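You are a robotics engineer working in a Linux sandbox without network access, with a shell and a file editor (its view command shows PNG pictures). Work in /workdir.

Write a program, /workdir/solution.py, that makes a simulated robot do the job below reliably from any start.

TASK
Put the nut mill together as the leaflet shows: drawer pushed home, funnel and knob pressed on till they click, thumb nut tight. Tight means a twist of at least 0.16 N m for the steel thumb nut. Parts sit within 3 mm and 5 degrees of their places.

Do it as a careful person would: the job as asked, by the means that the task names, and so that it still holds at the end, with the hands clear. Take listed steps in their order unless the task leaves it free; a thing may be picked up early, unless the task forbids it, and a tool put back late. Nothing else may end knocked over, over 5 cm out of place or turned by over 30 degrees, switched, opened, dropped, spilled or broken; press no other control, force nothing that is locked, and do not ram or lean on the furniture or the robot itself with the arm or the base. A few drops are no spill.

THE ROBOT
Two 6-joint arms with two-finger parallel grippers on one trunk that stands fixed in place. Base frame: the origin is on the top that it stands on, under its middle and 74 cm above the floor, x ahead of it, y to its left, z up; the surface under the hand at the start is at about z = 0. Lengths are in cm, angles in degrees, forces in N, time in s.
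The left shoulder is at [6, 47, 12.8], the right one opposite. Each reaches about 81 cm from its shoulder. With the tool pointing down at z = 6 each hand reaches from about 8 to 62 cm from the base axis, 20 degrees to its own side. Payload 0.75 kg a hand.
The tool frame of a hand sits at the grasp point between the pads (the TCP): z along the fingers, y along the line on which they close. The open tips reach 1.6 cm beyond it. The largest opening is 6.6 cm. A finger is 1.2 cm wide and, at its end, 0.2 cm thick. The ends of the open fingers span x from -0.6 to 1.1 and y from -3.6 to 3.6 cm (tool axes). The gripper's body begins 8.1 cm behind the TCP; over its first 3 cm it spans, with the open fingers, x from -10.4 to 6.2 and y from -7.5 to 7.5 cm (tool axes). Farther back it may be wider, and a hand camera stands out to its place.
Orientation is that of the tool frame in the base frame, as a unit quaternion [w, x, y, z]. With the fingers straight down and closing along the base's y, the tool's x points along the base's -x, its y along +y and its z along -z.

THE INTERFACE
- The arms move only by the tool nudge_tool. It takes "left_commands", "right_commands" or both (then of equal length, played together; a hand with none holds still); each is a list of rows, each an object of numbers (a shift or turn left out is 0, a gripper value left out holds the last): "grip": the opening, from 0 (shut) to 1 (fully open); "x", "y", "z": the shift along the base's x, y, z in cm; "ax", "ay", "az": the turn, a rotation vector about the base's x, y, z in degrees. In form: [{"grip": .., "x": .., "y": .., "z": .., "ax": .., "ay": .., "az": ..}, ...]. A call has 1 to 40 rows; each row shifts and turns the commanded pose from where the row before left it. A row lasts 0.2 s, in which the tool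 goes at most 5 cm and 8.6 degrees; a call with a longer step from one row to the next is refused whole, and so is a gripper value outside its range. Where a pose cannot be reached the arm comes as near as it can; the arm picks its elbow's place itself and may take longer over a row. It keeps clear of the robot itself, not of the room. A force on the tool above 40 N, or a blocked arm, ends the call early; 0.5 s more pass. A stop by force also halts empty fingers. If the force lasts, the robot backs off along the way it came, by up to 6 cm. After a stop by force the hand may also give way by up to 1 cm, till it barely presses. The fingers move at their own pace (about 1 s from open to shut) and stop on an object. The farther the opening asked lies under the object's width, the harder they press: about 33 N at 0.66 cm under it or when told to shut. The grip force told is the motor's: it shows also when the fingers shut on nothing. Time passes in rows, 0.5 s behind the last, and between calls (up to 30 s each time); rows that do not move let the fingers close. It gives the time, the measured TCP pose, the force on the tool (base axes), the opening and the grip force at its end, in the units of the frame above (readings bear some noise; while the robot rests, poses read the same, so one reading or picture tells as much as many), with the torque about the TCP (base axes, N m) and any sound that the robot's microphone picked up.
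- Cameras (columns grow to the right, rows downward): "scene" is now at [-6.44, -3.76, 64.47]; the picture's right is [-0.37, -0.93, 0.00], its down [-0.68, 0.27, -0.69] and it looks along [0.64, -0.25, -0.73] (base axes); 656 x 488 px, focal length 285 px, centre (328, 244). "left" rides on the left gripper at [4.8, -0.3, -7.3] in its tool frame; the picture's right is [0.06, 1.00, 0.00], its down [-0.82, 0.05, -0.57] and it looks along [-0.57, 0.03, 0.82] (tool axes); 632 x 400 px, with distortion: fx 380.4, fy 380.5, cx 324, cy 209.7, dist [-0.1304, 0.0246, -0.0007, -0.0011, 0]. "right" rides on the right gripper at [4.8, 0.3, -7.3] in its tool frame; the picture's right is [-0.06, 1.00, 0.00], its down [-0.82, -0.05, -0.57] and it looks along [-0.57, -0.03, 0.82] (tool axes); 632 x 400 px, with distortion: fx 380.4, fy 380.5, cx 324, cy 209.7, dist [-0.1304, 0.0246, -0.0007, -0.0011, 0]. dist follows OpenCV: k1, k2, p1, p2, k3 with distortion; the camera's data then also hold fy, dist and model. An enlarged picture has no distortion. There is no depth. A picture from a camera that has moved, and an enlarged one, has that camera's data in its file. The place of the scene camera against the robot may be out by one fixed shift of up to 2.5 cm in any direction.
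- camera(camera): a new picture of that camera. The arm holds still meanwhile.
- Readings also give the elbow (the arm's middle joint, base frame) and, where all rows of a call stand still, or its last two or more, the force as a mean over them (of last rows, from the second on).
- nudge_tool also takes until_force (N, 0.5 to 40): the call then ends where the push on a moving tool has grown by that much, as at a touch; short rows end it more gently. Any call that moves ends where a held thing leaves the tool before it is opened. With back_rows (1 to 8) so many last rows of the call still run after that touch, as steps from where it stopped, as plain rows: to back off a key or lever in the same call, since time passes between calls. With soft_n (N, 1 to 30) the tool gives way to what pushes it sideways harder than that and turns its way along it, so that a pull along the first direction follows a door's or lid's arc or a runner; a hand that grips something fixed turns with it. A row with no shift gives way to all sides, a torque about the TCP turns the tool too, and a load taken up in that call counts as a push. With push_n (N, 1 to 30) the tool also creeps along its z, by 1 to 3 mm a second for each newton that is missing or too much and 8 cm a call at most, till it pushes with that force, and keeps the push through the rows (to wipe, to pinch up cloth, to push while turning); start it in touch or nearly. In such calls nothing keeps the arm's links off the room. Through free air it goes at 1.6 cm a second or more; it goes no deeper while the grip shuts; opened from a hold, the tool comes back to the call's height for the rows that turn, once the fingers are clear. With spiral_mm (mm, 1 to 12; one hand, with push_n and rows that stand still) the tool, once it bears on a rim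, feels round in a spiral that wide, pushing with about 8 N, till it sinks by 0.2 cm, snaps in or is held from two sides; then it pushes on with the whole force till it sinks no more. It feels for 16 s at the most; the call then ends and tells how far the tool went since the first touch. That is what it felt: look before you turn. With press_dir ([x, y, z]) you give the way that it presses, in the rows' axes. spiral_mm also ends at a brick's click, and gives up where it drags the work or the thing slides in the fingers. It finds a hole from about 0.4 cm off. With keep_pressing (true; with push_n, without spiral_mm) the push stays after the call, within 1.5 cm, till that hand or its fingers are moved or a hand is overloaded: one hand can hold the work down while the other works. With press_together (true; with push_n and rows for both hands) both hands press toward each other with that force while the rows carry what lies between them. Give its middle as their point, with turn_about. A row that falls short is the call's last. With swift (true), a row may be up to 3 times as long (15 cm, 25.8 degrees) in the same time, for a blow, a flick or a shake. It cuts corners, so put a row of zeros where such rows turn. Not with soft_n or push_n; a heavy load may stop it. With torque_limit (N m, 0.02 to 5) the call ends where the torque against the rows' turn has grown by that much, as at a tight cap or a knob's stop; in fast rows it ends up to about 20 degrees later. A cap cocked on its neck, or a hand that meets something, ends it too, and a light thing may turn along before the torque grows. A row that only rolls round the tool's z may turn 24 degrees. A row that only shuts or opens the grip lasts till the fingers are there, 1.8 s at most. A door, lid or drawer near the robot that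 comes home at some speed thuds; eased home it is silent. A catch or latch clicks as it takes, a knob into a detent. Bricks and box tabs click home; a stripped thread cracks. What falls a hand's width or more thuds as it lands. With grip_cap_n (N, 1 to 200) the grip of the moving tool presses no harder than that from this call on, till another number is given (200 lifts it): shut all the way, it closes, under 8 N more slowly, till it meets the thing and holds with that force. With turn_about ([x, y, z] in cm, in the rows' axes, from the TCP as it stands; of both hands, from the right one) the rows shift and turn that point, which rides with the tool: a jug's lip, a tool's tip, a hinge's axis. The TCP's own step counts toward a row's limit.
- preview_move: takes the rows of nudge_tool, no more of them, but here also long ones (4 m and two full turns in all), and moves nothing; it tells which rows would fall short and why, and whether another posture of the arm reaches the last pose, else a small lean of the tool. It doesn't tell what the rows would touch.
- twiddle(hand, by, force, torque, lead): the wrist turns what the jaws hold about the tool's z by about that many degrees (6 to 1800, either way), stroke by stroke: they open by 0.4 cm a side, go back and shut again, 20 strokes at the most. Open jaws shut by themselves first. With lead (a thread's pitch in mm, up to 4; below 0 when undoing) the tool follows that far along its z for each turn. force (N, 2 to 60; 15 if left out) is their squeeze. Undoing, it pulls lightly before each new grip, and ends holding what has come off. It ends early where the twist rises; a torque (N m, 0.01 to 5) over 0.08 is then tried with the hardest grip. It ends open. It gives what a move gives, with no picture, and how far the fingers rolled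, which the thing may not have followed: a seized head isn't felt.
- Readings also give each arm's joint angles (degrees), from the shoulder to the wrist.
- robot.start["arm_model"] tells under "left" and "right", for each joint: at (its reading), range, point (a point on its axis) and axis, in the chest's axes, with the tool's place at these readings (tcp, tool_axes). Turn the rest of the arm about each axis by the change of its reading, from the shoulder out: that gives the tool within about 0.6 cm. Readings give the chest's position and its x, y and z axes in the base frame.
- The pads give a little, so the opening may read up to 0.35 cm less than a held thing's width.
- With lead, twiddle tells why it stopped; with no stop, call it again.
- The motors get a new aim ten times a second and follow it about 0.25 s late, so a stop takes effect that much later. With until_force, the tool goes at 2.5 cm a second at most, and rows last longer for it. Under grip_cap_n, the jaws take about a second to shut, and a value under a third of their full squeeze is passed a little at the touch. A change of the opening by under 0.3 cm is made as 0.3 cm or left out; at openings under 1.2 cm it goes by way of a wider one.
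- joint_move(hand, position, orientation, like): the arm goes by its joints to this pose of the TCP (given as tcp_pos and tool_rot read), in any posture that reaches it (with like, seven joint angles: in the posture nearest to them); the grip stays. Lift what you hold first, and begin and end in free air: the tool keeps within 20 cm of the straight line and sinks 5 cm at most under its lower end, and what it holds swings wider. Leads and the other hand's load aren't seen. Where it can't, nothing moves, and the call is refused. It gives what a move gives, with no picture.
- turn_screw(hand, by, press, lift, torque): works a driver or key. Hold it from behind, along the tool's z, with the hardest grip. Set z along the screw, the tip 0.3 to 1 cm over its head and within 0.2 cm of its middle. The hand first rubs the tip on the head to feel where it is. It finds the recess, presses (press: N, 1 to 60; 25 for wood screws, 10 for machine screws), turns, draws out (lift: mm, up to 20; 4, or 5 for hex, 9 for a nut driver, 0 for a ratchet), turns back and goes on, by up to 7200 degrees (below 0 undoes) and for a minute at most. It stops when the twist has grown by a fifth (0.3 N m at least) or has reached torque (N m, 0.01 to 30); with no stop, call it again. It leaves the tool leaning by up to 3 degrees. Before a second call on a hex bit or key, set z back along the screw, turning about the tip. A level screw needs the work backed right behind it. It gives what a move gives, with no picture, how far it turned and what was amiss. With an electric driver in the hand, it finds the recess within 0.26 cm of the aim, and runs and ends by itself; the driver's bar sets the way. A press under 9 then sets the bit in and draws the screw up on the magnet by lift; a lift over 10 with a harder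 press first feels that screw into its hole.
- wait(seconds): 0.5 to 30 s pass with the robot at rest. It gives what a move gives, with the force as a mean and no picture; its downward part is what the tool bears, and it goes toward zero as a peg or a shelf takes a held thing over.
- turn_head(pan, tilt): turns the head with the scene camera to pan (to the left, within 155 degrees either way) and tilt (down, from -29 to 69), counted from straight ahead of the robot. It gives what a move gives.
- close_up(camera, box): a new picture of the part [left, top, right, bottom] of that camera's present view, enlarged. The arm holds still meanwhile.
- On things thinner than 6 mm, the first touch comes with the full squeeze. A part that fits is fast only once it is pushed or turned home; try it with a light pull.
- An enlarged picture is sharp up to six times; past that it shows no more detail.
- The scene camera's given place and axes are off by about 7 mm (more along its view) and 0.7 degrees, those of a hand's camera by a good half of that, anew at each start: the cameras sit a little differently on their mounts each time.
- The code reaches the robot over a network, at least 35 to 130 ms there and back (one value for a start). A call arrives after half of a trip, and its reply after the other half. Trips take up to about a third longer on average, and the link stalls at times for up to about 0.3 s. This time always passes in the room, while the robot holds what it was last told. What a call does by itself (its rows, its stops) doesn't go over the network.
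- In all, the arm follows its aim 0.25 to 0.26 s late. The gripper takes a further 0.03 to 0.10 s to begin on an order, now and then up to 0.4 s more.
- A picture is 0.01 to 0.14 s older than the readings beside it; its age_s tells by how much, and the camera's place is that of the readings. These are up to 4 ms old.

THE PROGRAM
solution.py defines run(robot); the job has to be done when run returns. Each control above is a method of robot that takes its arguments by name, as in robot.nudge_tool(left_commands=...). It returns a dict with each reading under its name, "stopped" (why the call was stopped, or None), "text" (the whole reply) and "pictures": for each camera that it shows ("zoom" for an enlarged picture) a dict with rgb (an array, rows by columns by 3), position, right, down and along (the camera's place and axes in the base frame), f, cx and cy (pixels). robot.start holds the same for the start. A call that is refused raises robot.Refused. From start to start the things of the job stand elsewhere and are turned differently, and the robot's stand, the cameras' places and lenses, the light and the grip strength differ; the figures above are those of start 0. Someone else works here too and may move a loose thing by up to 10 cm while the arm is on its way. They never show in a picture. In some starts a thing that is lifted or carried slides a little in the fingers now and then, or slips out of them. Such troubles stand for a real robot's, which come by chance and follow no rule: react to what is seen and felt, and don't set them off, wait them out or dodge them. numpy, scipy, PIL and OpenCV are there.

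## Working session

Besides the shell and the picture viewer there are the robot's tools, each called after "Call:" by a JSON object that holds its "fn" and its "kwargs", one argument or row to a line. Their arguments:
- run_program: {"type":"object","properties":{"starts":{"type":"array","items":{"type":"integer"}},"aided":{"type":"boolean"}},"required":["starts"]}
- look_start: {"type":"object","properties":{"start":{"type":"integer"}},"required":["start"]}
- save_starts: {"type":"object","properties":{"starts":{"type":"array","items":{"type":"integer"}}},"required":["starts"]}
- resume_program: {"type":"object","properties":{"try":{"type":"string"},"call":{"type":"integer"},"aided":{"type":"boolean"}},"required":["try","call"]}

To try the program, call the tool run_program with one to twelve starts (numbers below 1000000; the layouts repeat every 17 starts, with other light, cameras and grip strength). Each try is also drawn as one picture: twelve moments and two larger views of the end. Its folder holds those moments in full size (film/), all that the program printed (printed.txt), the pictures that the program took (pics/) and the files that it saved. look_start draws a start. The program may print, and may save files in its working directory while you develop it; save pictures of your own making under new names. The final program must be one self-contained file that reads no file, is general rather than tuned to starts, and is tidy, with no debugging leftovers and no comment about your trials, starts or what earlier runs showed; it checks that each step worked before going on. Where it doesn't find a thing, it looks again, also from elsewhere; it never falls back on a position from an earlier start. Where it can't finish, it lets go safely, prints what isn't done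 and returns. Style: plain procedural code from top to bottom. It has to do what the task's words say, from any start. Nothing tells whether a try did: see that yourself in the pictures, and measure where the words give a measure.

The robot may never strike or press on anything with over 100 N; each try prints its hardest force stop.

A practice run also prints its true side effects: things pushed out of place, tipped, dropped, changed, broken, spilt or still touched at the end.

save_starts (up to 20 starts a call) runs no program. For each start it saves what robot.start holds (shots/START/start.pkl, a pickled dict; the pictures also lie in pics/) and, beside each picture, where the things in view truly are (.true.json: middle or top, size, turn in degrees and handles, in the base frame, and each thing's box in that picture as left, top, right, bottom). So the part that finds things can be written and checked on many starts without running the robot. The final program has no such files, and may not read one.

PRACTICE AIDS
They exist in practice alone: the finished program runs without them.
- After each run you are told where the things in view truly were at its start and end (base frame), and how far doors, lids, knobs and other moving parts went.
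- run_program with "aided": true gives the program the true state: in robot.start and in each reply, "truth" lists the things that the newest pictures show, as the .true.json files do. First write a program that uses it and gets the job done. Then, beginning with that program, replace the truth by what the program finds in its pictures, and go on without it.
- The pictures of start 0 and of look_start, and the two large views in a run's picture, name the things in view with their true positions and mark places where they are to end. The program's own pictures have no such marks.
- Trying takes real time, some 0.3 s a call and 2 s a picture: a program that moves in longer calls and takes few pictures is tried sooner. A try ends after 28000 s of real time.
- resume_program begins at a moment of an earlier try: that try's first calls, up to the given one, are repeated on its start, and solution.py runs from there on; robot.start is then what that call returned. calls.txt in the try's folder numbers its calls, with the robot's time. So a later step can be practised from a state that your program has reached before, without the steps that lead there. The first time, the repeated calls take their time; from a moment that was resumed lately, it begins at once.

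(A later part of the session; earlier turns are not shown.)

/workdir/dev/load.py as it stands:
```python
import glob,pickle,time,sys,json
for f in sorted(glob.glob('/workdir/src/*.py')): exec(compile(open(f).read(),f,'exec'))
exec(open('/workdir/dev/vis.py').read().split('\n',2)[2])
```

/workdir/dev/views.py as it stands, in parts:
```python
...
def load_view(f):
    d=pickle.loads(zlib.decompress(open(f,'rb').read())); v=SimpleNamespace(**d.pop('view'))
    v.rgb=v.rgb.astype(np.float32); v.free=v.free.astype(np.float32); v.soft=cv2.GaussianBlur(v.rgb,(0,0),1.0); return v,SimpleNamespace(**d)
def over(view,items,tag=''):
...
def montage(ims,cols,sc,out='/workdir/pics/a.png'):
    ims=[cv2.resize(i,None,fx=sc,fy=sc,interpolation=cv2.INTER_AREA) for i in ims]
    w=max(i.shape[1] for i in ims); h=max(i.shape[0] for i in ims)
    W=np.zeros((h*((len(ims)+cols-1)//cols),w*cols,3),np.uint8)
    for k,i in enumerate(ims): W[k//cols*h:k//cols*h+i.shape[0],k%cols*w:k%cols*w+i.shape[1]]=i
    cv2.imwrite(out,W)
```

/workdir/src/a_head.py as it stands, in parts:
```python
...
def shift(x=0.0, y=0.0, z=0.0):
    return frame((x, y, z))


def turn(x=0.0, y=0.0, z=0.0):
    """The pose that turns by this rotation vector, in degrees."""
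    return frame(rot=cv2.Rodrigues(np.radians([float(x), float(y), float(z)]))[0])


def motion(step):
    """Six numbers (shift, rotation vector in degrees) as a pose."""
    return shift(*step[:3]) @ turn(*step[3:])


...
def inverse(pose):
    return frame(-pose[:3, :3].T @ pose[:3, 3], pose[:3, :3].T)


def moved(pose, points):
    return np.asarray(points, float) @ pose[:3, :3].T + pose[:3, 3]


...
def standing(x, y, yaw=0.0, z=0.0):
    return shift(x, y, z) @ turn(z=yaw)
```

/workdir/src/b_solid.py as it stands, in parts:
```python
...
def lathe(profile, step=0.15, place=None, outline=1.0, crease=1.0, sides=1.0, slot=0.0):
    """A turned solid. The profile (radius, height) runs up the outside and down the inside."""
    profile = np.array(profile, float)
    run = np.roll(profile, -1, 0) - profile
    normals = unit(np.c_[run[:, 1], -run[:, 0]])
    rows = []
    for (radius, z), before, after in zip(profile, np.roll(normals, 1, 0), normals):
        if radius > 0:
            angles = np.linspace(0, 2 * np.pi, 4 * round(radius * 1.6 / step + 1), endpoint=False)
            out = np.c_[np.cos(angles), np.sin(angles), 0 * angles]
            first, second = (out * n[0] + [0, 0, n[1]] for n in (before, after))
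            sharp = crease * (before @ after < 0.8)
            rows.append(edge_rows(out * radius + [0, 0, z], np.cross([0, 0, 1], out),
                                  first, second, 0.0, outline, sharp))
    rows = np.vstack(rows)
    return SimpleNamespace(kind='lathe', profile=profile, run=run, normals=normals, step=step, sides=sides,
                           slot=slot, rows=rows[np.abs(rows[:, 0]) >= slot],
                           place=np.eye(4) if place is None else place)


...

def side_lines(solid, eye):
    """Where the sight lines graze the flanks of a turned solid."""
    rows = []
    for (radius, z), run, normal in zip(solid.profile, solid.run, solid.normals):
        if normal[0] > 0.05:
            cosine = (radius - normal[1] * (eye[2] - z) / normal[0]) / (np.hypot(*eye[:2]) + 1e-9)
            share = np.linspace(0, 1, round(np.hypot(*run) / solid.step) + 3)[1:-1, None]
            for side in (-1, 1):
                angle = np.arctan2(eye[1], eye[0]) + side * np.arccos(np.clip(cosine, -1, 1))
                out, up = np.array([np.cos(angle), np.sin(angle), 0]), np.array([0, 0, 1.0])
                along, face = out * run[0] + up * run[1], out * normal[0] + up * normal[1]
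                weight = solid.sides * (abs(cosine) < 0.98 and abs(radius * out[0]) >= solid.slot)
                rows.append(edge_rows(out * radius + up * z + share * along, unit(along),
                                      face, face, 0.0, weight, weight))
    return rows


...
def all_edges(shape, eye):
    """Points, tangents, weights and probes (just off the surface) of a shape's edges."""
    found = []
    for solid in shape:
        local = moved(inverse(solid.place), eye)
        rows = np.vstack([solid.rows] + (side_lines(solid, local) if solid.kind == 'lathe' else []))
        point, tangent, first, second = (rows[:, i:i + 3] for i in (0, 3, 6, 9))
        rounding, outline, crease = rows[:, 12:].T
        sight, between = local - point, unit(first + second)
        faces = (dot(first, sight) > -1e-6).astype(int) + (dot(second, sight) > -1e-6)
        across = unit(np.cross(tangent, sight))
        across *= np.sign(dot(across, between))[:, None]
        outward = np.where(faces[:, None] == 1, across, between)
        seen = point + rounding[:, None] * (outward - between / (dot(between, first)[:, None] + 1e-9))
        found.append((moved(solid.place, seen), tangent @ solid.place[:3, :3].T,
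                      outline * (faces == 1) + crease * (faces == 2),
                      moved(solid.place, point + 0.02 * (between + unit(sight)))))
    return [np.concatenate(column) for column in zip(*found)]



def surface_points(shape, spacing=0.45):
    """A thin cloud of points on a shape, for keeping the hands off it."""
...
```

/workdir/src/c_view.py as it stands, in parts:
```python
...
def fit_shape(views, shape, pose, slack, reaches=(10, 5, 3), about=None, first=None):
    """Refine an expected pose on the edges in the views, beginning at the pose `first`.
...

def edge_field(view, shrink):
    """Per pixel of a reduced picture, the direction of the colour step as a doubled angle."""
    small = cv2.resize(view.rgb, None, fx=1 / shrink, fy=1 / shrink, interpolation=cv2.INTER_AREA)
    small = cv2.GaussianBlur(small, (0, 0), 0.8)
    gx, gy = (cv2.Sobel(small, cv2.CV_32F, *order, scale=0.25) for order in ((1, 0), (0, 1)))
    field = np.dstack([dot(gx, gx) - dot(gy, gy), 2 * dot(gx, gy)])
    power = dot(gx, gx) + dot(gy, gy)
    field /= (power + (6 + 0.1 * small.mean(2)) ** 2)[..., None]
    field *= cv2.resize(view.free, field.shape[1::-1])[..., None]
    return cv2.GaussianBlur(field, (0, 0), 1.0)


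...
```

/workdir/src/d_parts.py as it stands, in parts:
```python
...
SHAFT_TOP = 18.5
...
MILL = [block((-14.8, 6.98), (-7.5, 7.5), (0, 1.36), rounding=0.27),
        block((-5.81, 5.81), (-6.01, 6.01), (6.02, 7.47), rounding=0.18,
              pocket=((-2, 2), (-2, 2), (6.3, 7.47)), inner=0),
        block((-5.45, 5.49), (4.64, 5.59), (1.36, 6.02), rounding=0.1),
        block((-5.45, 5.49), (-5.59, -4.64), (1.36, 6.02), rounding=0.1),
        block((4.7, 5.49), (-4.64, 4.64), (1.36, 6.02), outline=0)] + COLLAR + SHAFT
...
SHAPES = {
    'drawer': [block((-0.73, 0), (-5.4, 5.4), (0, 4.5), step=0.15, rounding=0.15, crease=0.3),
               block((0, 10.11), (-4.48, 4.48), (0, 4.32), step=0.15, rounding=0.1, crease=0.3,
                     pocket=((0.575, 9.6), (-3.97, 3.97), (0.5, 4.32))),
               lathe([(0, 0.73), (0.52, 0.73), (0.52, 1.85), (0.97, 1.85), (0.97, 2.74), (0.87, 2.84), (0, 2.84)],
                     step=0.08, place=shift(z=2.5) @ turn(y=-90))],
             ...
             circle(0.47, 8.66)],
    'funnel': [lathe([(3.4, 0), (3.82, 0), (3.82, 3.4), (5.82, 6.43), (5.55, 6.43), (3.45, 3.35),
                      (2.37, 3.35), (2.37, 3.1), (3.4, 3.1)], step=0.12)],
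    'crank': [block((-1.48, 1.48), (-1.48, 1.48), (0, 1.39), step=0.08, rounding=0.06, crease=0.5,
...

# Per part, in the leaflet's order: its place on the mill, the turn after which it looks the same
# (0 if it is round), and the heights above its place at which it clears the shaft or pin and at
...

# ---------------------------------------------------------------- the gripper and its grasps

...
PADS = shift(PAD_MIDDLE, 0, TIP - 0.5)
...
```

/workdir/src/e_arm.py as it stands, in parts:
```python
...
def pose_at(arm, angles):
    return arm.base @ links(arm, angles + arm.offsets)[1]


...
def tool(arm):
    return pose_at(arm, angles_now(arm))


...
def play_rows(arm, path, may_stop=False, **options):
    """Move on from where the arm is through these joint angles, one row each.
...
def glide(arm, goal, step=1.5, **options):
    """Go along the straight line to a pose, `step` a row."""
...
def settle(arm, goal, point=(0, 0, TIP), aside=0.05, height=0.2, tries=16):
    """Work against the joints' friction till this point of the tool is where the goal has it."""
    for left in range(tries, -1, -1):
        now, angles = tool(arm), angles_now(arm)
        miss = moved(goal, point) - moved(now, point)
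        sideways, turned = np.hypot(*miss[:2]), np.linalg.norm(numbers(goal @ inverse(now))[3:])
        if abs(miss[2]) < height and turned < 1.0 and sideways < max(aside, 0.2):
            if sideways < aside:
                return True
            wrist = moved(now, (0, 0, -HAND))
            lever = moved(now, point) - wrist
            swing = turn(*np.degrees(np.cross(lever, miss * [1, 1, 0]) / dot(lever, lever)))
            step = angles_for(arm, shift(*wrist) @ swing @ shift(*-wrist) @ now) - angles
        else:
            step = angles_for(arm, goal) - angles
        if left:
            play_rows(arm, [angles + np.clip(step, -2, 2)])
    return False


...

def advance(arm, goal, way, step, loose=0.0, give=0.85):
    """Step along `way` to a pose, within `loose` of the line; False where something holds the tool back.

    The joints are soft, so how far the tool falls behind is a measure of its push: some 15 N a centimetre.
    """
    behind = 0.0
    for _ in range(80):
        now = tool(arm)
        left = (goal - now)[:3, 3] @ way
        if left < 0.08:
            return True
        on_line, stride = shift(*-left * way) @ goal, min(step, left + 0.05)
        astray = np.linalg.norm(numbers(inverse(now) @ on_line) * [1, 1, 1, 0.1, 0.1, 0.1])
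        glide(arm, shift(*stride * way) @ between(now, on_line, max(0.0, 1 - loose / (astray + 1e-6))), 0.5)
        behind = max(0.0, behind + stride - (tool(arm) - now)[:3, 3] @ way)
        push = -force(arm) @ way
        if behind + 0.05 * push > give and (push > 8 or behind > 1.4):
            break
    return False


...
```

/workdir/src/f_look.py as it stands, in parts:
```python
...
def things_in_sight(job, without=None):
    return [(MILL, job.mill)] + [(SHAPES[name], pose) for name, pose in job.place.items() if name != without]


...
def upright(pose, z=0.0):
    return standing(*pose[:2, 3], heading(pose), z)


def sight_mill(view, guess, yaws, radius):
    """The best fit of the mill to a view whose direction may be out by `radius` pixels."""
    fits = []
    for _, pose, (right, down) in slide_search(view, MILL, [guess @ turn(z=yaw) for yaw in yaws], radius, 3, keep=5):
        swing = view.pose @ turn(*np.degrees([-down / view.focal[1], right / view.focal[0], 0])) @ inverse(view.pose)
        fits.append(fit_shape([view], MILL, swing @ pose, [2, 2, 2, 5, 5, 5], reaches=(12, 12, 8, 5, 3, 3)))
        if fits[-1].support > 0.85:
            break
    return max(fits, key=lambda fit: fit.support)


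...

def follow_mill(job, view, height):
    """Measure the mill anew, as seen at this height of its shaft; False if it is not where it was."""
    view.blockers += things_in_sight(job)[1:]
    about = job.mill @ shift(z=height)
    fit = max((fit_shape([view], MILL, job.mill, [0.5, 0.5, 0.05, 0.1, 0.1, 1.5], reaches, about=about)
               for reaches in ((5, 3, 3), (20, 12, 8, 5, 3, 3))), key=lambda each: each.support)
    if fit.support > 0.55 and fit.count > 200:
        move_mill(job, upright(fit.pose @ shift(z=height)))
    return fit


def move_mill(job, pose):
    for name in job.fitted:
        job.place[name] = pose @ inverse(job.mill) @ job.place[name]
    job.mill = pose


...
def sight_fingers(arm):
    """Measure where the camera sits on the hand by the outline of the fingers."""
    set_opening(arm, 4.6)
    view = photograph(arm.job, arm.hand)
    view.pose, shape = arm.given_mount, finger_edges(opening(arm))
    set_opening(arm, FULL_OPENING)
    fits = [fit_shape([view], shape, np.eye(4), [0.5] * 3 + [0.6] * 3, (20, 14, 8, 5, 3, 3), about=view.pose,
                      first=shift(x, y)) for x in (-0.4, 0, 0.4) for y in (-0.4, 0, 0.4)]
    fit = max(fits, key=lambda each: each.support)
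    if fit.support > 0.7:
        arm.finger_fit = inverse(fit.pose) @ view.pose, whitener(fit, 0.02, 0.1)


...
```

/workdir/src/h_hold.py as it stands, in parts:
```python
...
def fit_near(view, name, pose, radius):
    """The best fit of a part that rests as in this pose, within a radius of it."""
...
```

```bash
cd /workdir; cat > dev/t2.py <<'E'
exec(open('/workdir/dev/views.py').read())
ims=[]
for f in sorted(glob.glob('/workdir/runs/018_start0/v*.pkz')):
    v,d=load_view(f)
    if d.name!='funnel': continue
    print(f,d.kind)
    if d.kind=='grip': 
        pads=v.tool@PADS; exp=v.tool@d.grip
        fit=max((fit_shape([v],SHAPES[d.name],exp,[.5,.15,.5,5,6,3],(20,14,10,6,4,3),about=pads,first=pads@motion(st)@inverse(pads)@exp) for st in [np.zeros(6)]+[s*k*np.eye(6)[i] for i,k in ((0,.4),(2,.4),(3,5),(4,6)) for s in (1,-1)]),key=lambda f:f.support)
    elif d.kind=='near': fit=fit_near(v,d.name,d.pose,1.5)
    else: fit=fit_shape([v],SHAPES[d.name],d.pose,[.1,.1,.3,1,1,3])
    ims.append(over(v,[(SHAPES[d.name],fit.pose)],'%.2f'%fit.support))
montage(ims,2,1)
E
python3 dev/t2.py
```

```text
/workdir/runs/018_start0/v0275.pkz near
/workdir/runs/018_start0/v0283.pkz grip
/workdir/runs/018_start0/v0285.pkz grip
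/workdir/runs/018_start0/v0328.pkz seat
```

View /workdir/pics/a.png

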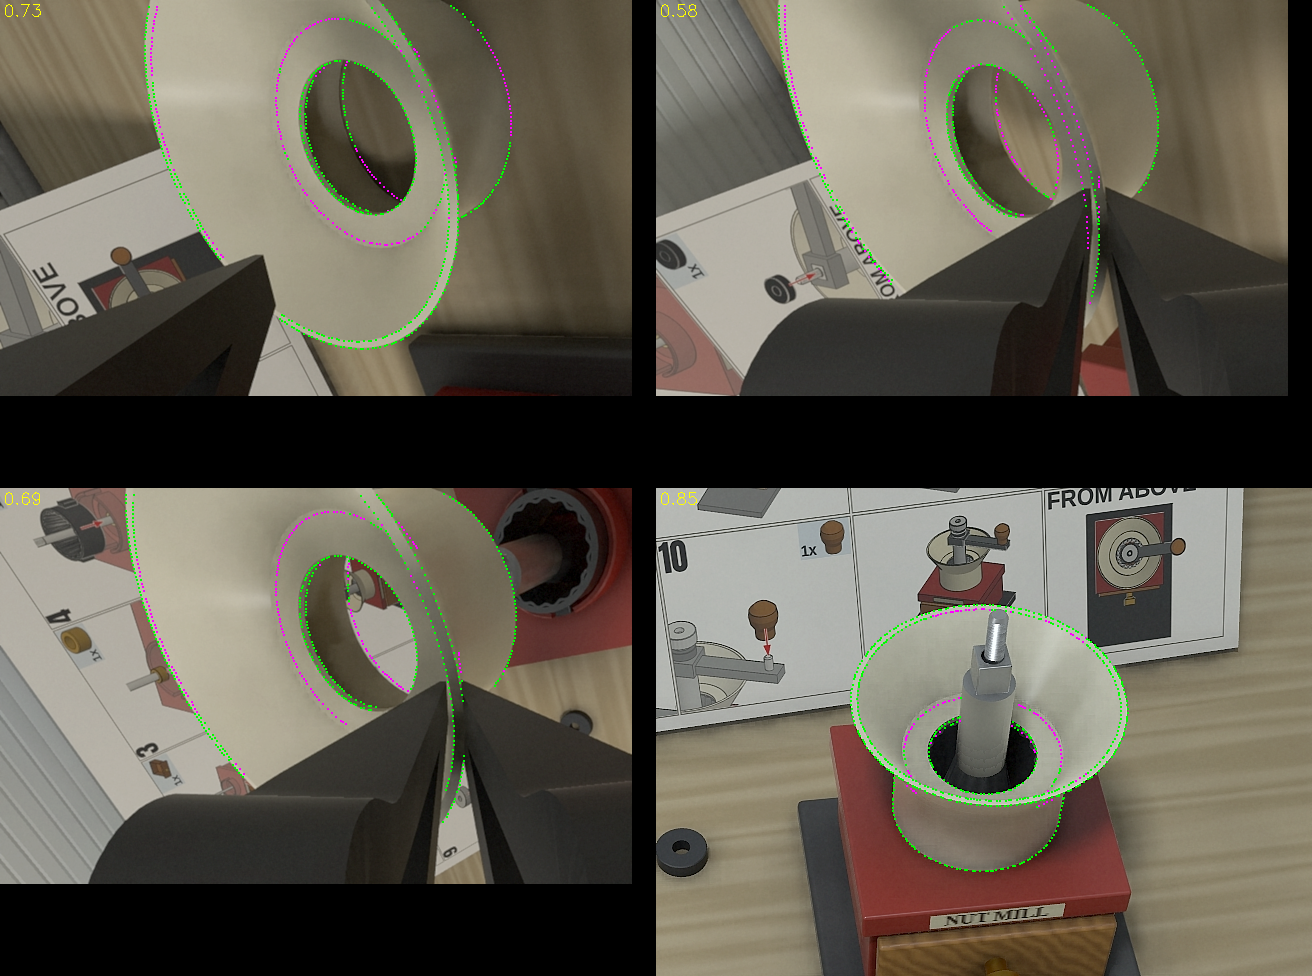

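```bash
cd /workdir; python3 - <<'E'
import re
s=open('src/b_solid.py').read()
s=s.replace("sharp = crease * (before @ after < 0.8)","sharp = crease * (before @ after < 0.8 and before[0] * after[1] > before[1] * after[0])")
open('src/b_solid.py','w').write(s)
E
cat > dev/t2.py <<'E'
exec(open('/workdir/dev/views.py').read())
V=[load_view('/workdir/runs/018_start0/v%04d.pkz'%n) for n in (275,283,285,328)]
P=[]
for v,d in V:
    if d.kind=='grip': 
        pads=v.tool@PADS; exp=v.tool@d.grip
        fit=max((fit_shape([v],SHAPES[d.name],exp,[.5,.15,.5,5,6,3],(20,14,10,6,4,3),about=pads,first=pads@motion(st)@inverse(pads)@exp) for st in [np.zeros(6)]+[s*k*np.eye(6)[i] for i,k in ((0,.4),(2,.4),(3,5),(4,6)) for s in (1,-1)]),key=lambda f:f.support)
    elif d.kind=='near': fit=fit_near(v,d.name,d.pose,1.5)
    else: fit=fit_shape([v],SHAPES[d.name],d.pose,[.1,.1,.3,1,1,3])
    P.append(fit.pose)
def sh(a,b,c,d,e,f,g,h): return [lathe([(a, 0), (b, 0), (b, 3.4), (c, h), (d, h), (3.45, e),(f, e), (f, g), (a, g)], step=0.12)]
x=np.array([3.4,3.82,5.82,5.55,3.35,2.37,3.1,6.43])
def score(x): return np.array([fit_shape([v],sh(*x),p,[.3,.3,.3,2,2,0],(5,3,3)).support for (v,d),p in zip(V,P)])
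print(score(x))
for it in range(2):
  for i in range(8):
    c=[(score(x+np.eye(8)[i]*d).mean(),d) for d in (-.08,-.04,0,.04,.08)]
    x[i]+=max(c)[1]
  print(x,score(x))
E
python3 dev/t2.py
```

```text
[0.82 0.61 0.79 0.91]
[3.48 3.86 5.82 5.55 3.35 2.37 3.1  6.43] [0.84 0.65 0.85 0.91]
[3.56 3.82 5.82 5.55 3.35 2.37 3.14 6.43] [0.86 0.68 0.86 0.91]
```

```bash
cd /workdir; python3 - <<'E'
def sub(f,a,b):
    s=open(f).read(); assert s.count(a)==1,(f,a,s.count(a)); open(f,'w').write(s.replace(a,b))
# models
sub('src/d_parts.py',"""[lathe([(3.4, 0), (3.82, 0), (3.82, 3.4), (5.82, 6.43), (5.55, 6.43), (3.45, 3.35),
                      (2.37, 3.35), (2.37, 3.1), (3.4, 3.1)], step=0.12)]""","""[lathe([(3.5, 0), (3.82, 0), (3.82, 3.4), (5.82, 6.43), (5.55, 6.43), (3.45, 3.35),
                      (2.37, 3.35), (2.37, 3.1), (3.5, 3.1)], step=0.12)]""")
s=open('src/d_parts.py').read()
a=s.index("# Per part, in the leaflet's order"); b=s.index("# ---------------------------------------------------------------- the gripper")
s=s[:a]+'''# Per part, in the leaflet's order: its place on the mill and the turn after which it looks the same
# (0 if it is round). Then three heights above its place: where it clears the shaft or pin, where
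# it enters its close fit, and below which it is surely in that fit.
PIN = shift(8.53, 0, 0.99)
DROOP = shift(1.1) @ turn(y=4) @ shift(-1.1)
SEATS = {'drawer': shift(-5.53, 0, 1.36), 'bush': shift(z=6.7), 'ring': standing(0, 0, 90, 7.47),
         'cone': shift(z=7.7), 'funnel': shift(z=7.47), 'crank': standing(0, 0, -90, 14.94),
         'washer': shift(z=16.36), 'nut': shift(z=17.2), 'knob': standing(0, 0, -90, 14.94) @ DROOP @ PIN}
PERIOD = {'drawer': 360, 'bush': 0, 'ring': 180, 'cone': 90, 'funnel': 0, 'crank': 360,
          'washer': 0, 'nut': 0, 'knob': 0}
ENTRY = {name: SHAFT_TOP - seat[2, 3] for name, seat in SEATS.items()} | {'drawer': 0.0, 'knob': 1.25}
GATE = ENTRY | {'ring': 1.96, 'funnel': 1.96, 'crank': 1.42}
ENTERED = {'bush': 10.5, 'ring': 0.6, 'cone': 8.0, 'funnel': 0.9, 'crank': 0.6, 'washer': 1.3, 'nut': 1.05, 'knob': 0.6}


'''+s[b:]
open('src/d_parts.py','w').write(s)
sub('src/b_solid.py','''def side_lines(''','''def placed(shape, pose):
    return [SimpleNamespace(**{**vars(solid), 'place': pose @ solid.place}) for solid in shape]


def side_lines(''')
sub('src/b_solid.py',"    return [np.concatenate(column) for column in zip(*found)]\n\n\n\n","    return [np.concatenate(column) for column in zip(*found)]\n\n\n")
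sub('src/c_view.py','''def edge_field(''','''def best_fit(fits):
    return max(fits, key=lambda fit: fit.support, default=SimpleNamespace(pose=None, support=0.0, count=0))


def edge_field(''')
# arm
sub('src/e_arm.py','''    """Work against the joints' friction till this point of the tool is where the goal has it."""
    for left in range(tries, -1, -1):''','''    """Work against the joints' friction till this point of the tool is where the goal has it."""
    aim = moved(tool(arm), point)
    for left in range(tries, -1, -1):''')
sub('src/e_arm.py','''        if left:
            play_rows(arm, [angles + np.clip(step, -2, 2)])
    return False''','''        if not left or np.linalg.norm(aim - moved(now, point)) > 1.3:
            break
        angles += np.clip(step, -2, 2)
        aim += moved(pose_at(arm, angles), point) - moved(now, point)
        play_rows(arm, [angles])
    return False''')
sub('src/e_arm.py',"def advance(arm, goal, way, step, loose=0.0, give=0.85):","def advance(arm, goal, way, step, loose=0.0, ease=0.6):")
sub('src/e_arm.py','''some 15 N a centimetre.
''','''some 15 N a centimetre.
    Of that push the share `ease` is taken off again at a stop.
''')
sub('src/e_arm.py','''        if behind + 0.05 * push > give and (push > 8 or behind > 1.4):
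            break
    return False''','''        if behind + 0.05 * push > 0.85 and (push > 8 or behind > 1.4):
            break
    glide(arm, shift(*-ease * behind * way) @ tool(arm))
    return False''')
# look
s=open('src/f_look.py').read()
a=s.index("def follow_mill("); b=s.index("def move_mill(")
s=s[:a]+'''def follow_mill(job, view, height):
    """Measure the mill anew, as seen at this height of its shaft; False if it is not where it was."""
    shape = MILL + placed(SHAPES['funnel'], SEATS['funnel']) * ('funnel' in job.fitted)
    blockers = view.blockers
    view.blockers = blockers + things_in_sight(job)[1:]
    fit = best_fit(fit_shape([view], shape, job.mill, [0.5, 0.5, 0.05, 0.1, 0.1, 1.5], reaches,
                             about=job.mill @ shift(z=height)) for reaches in ((5, 3, 3), (20, 12, 8, 5, 3, 3)))
    view.blockers = blockers
    if fit.support > 0.55 and fit.count > 200:
        move_mill(job, upright(fit.pose @ shift(z=height)))
    return fit


'''+s[b:]
s=s.replace("    return max(fits, key=lambda fit: fit.support)\n","    return best_fit(fits)\n").replace("    fit = max(fits, key=lambda each: each.support)\n","    fit = best_fit(fits)\n")
open('src/f_look.py','w').write(s)
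E
grep -n "CRANK_SEAT\|give=" src/*.py
```

```text
src/h_hold.py:15:        seat = upright(job.place['crank'] @ inverse(CRANK_SEAT) @ SEATS[name], seat[2, 3])
src/i_fit.py:60:        if advance(arm, carrying(arm, level @ shift(2.6, aside, 0)), way, 0.4, give=0.8):
```

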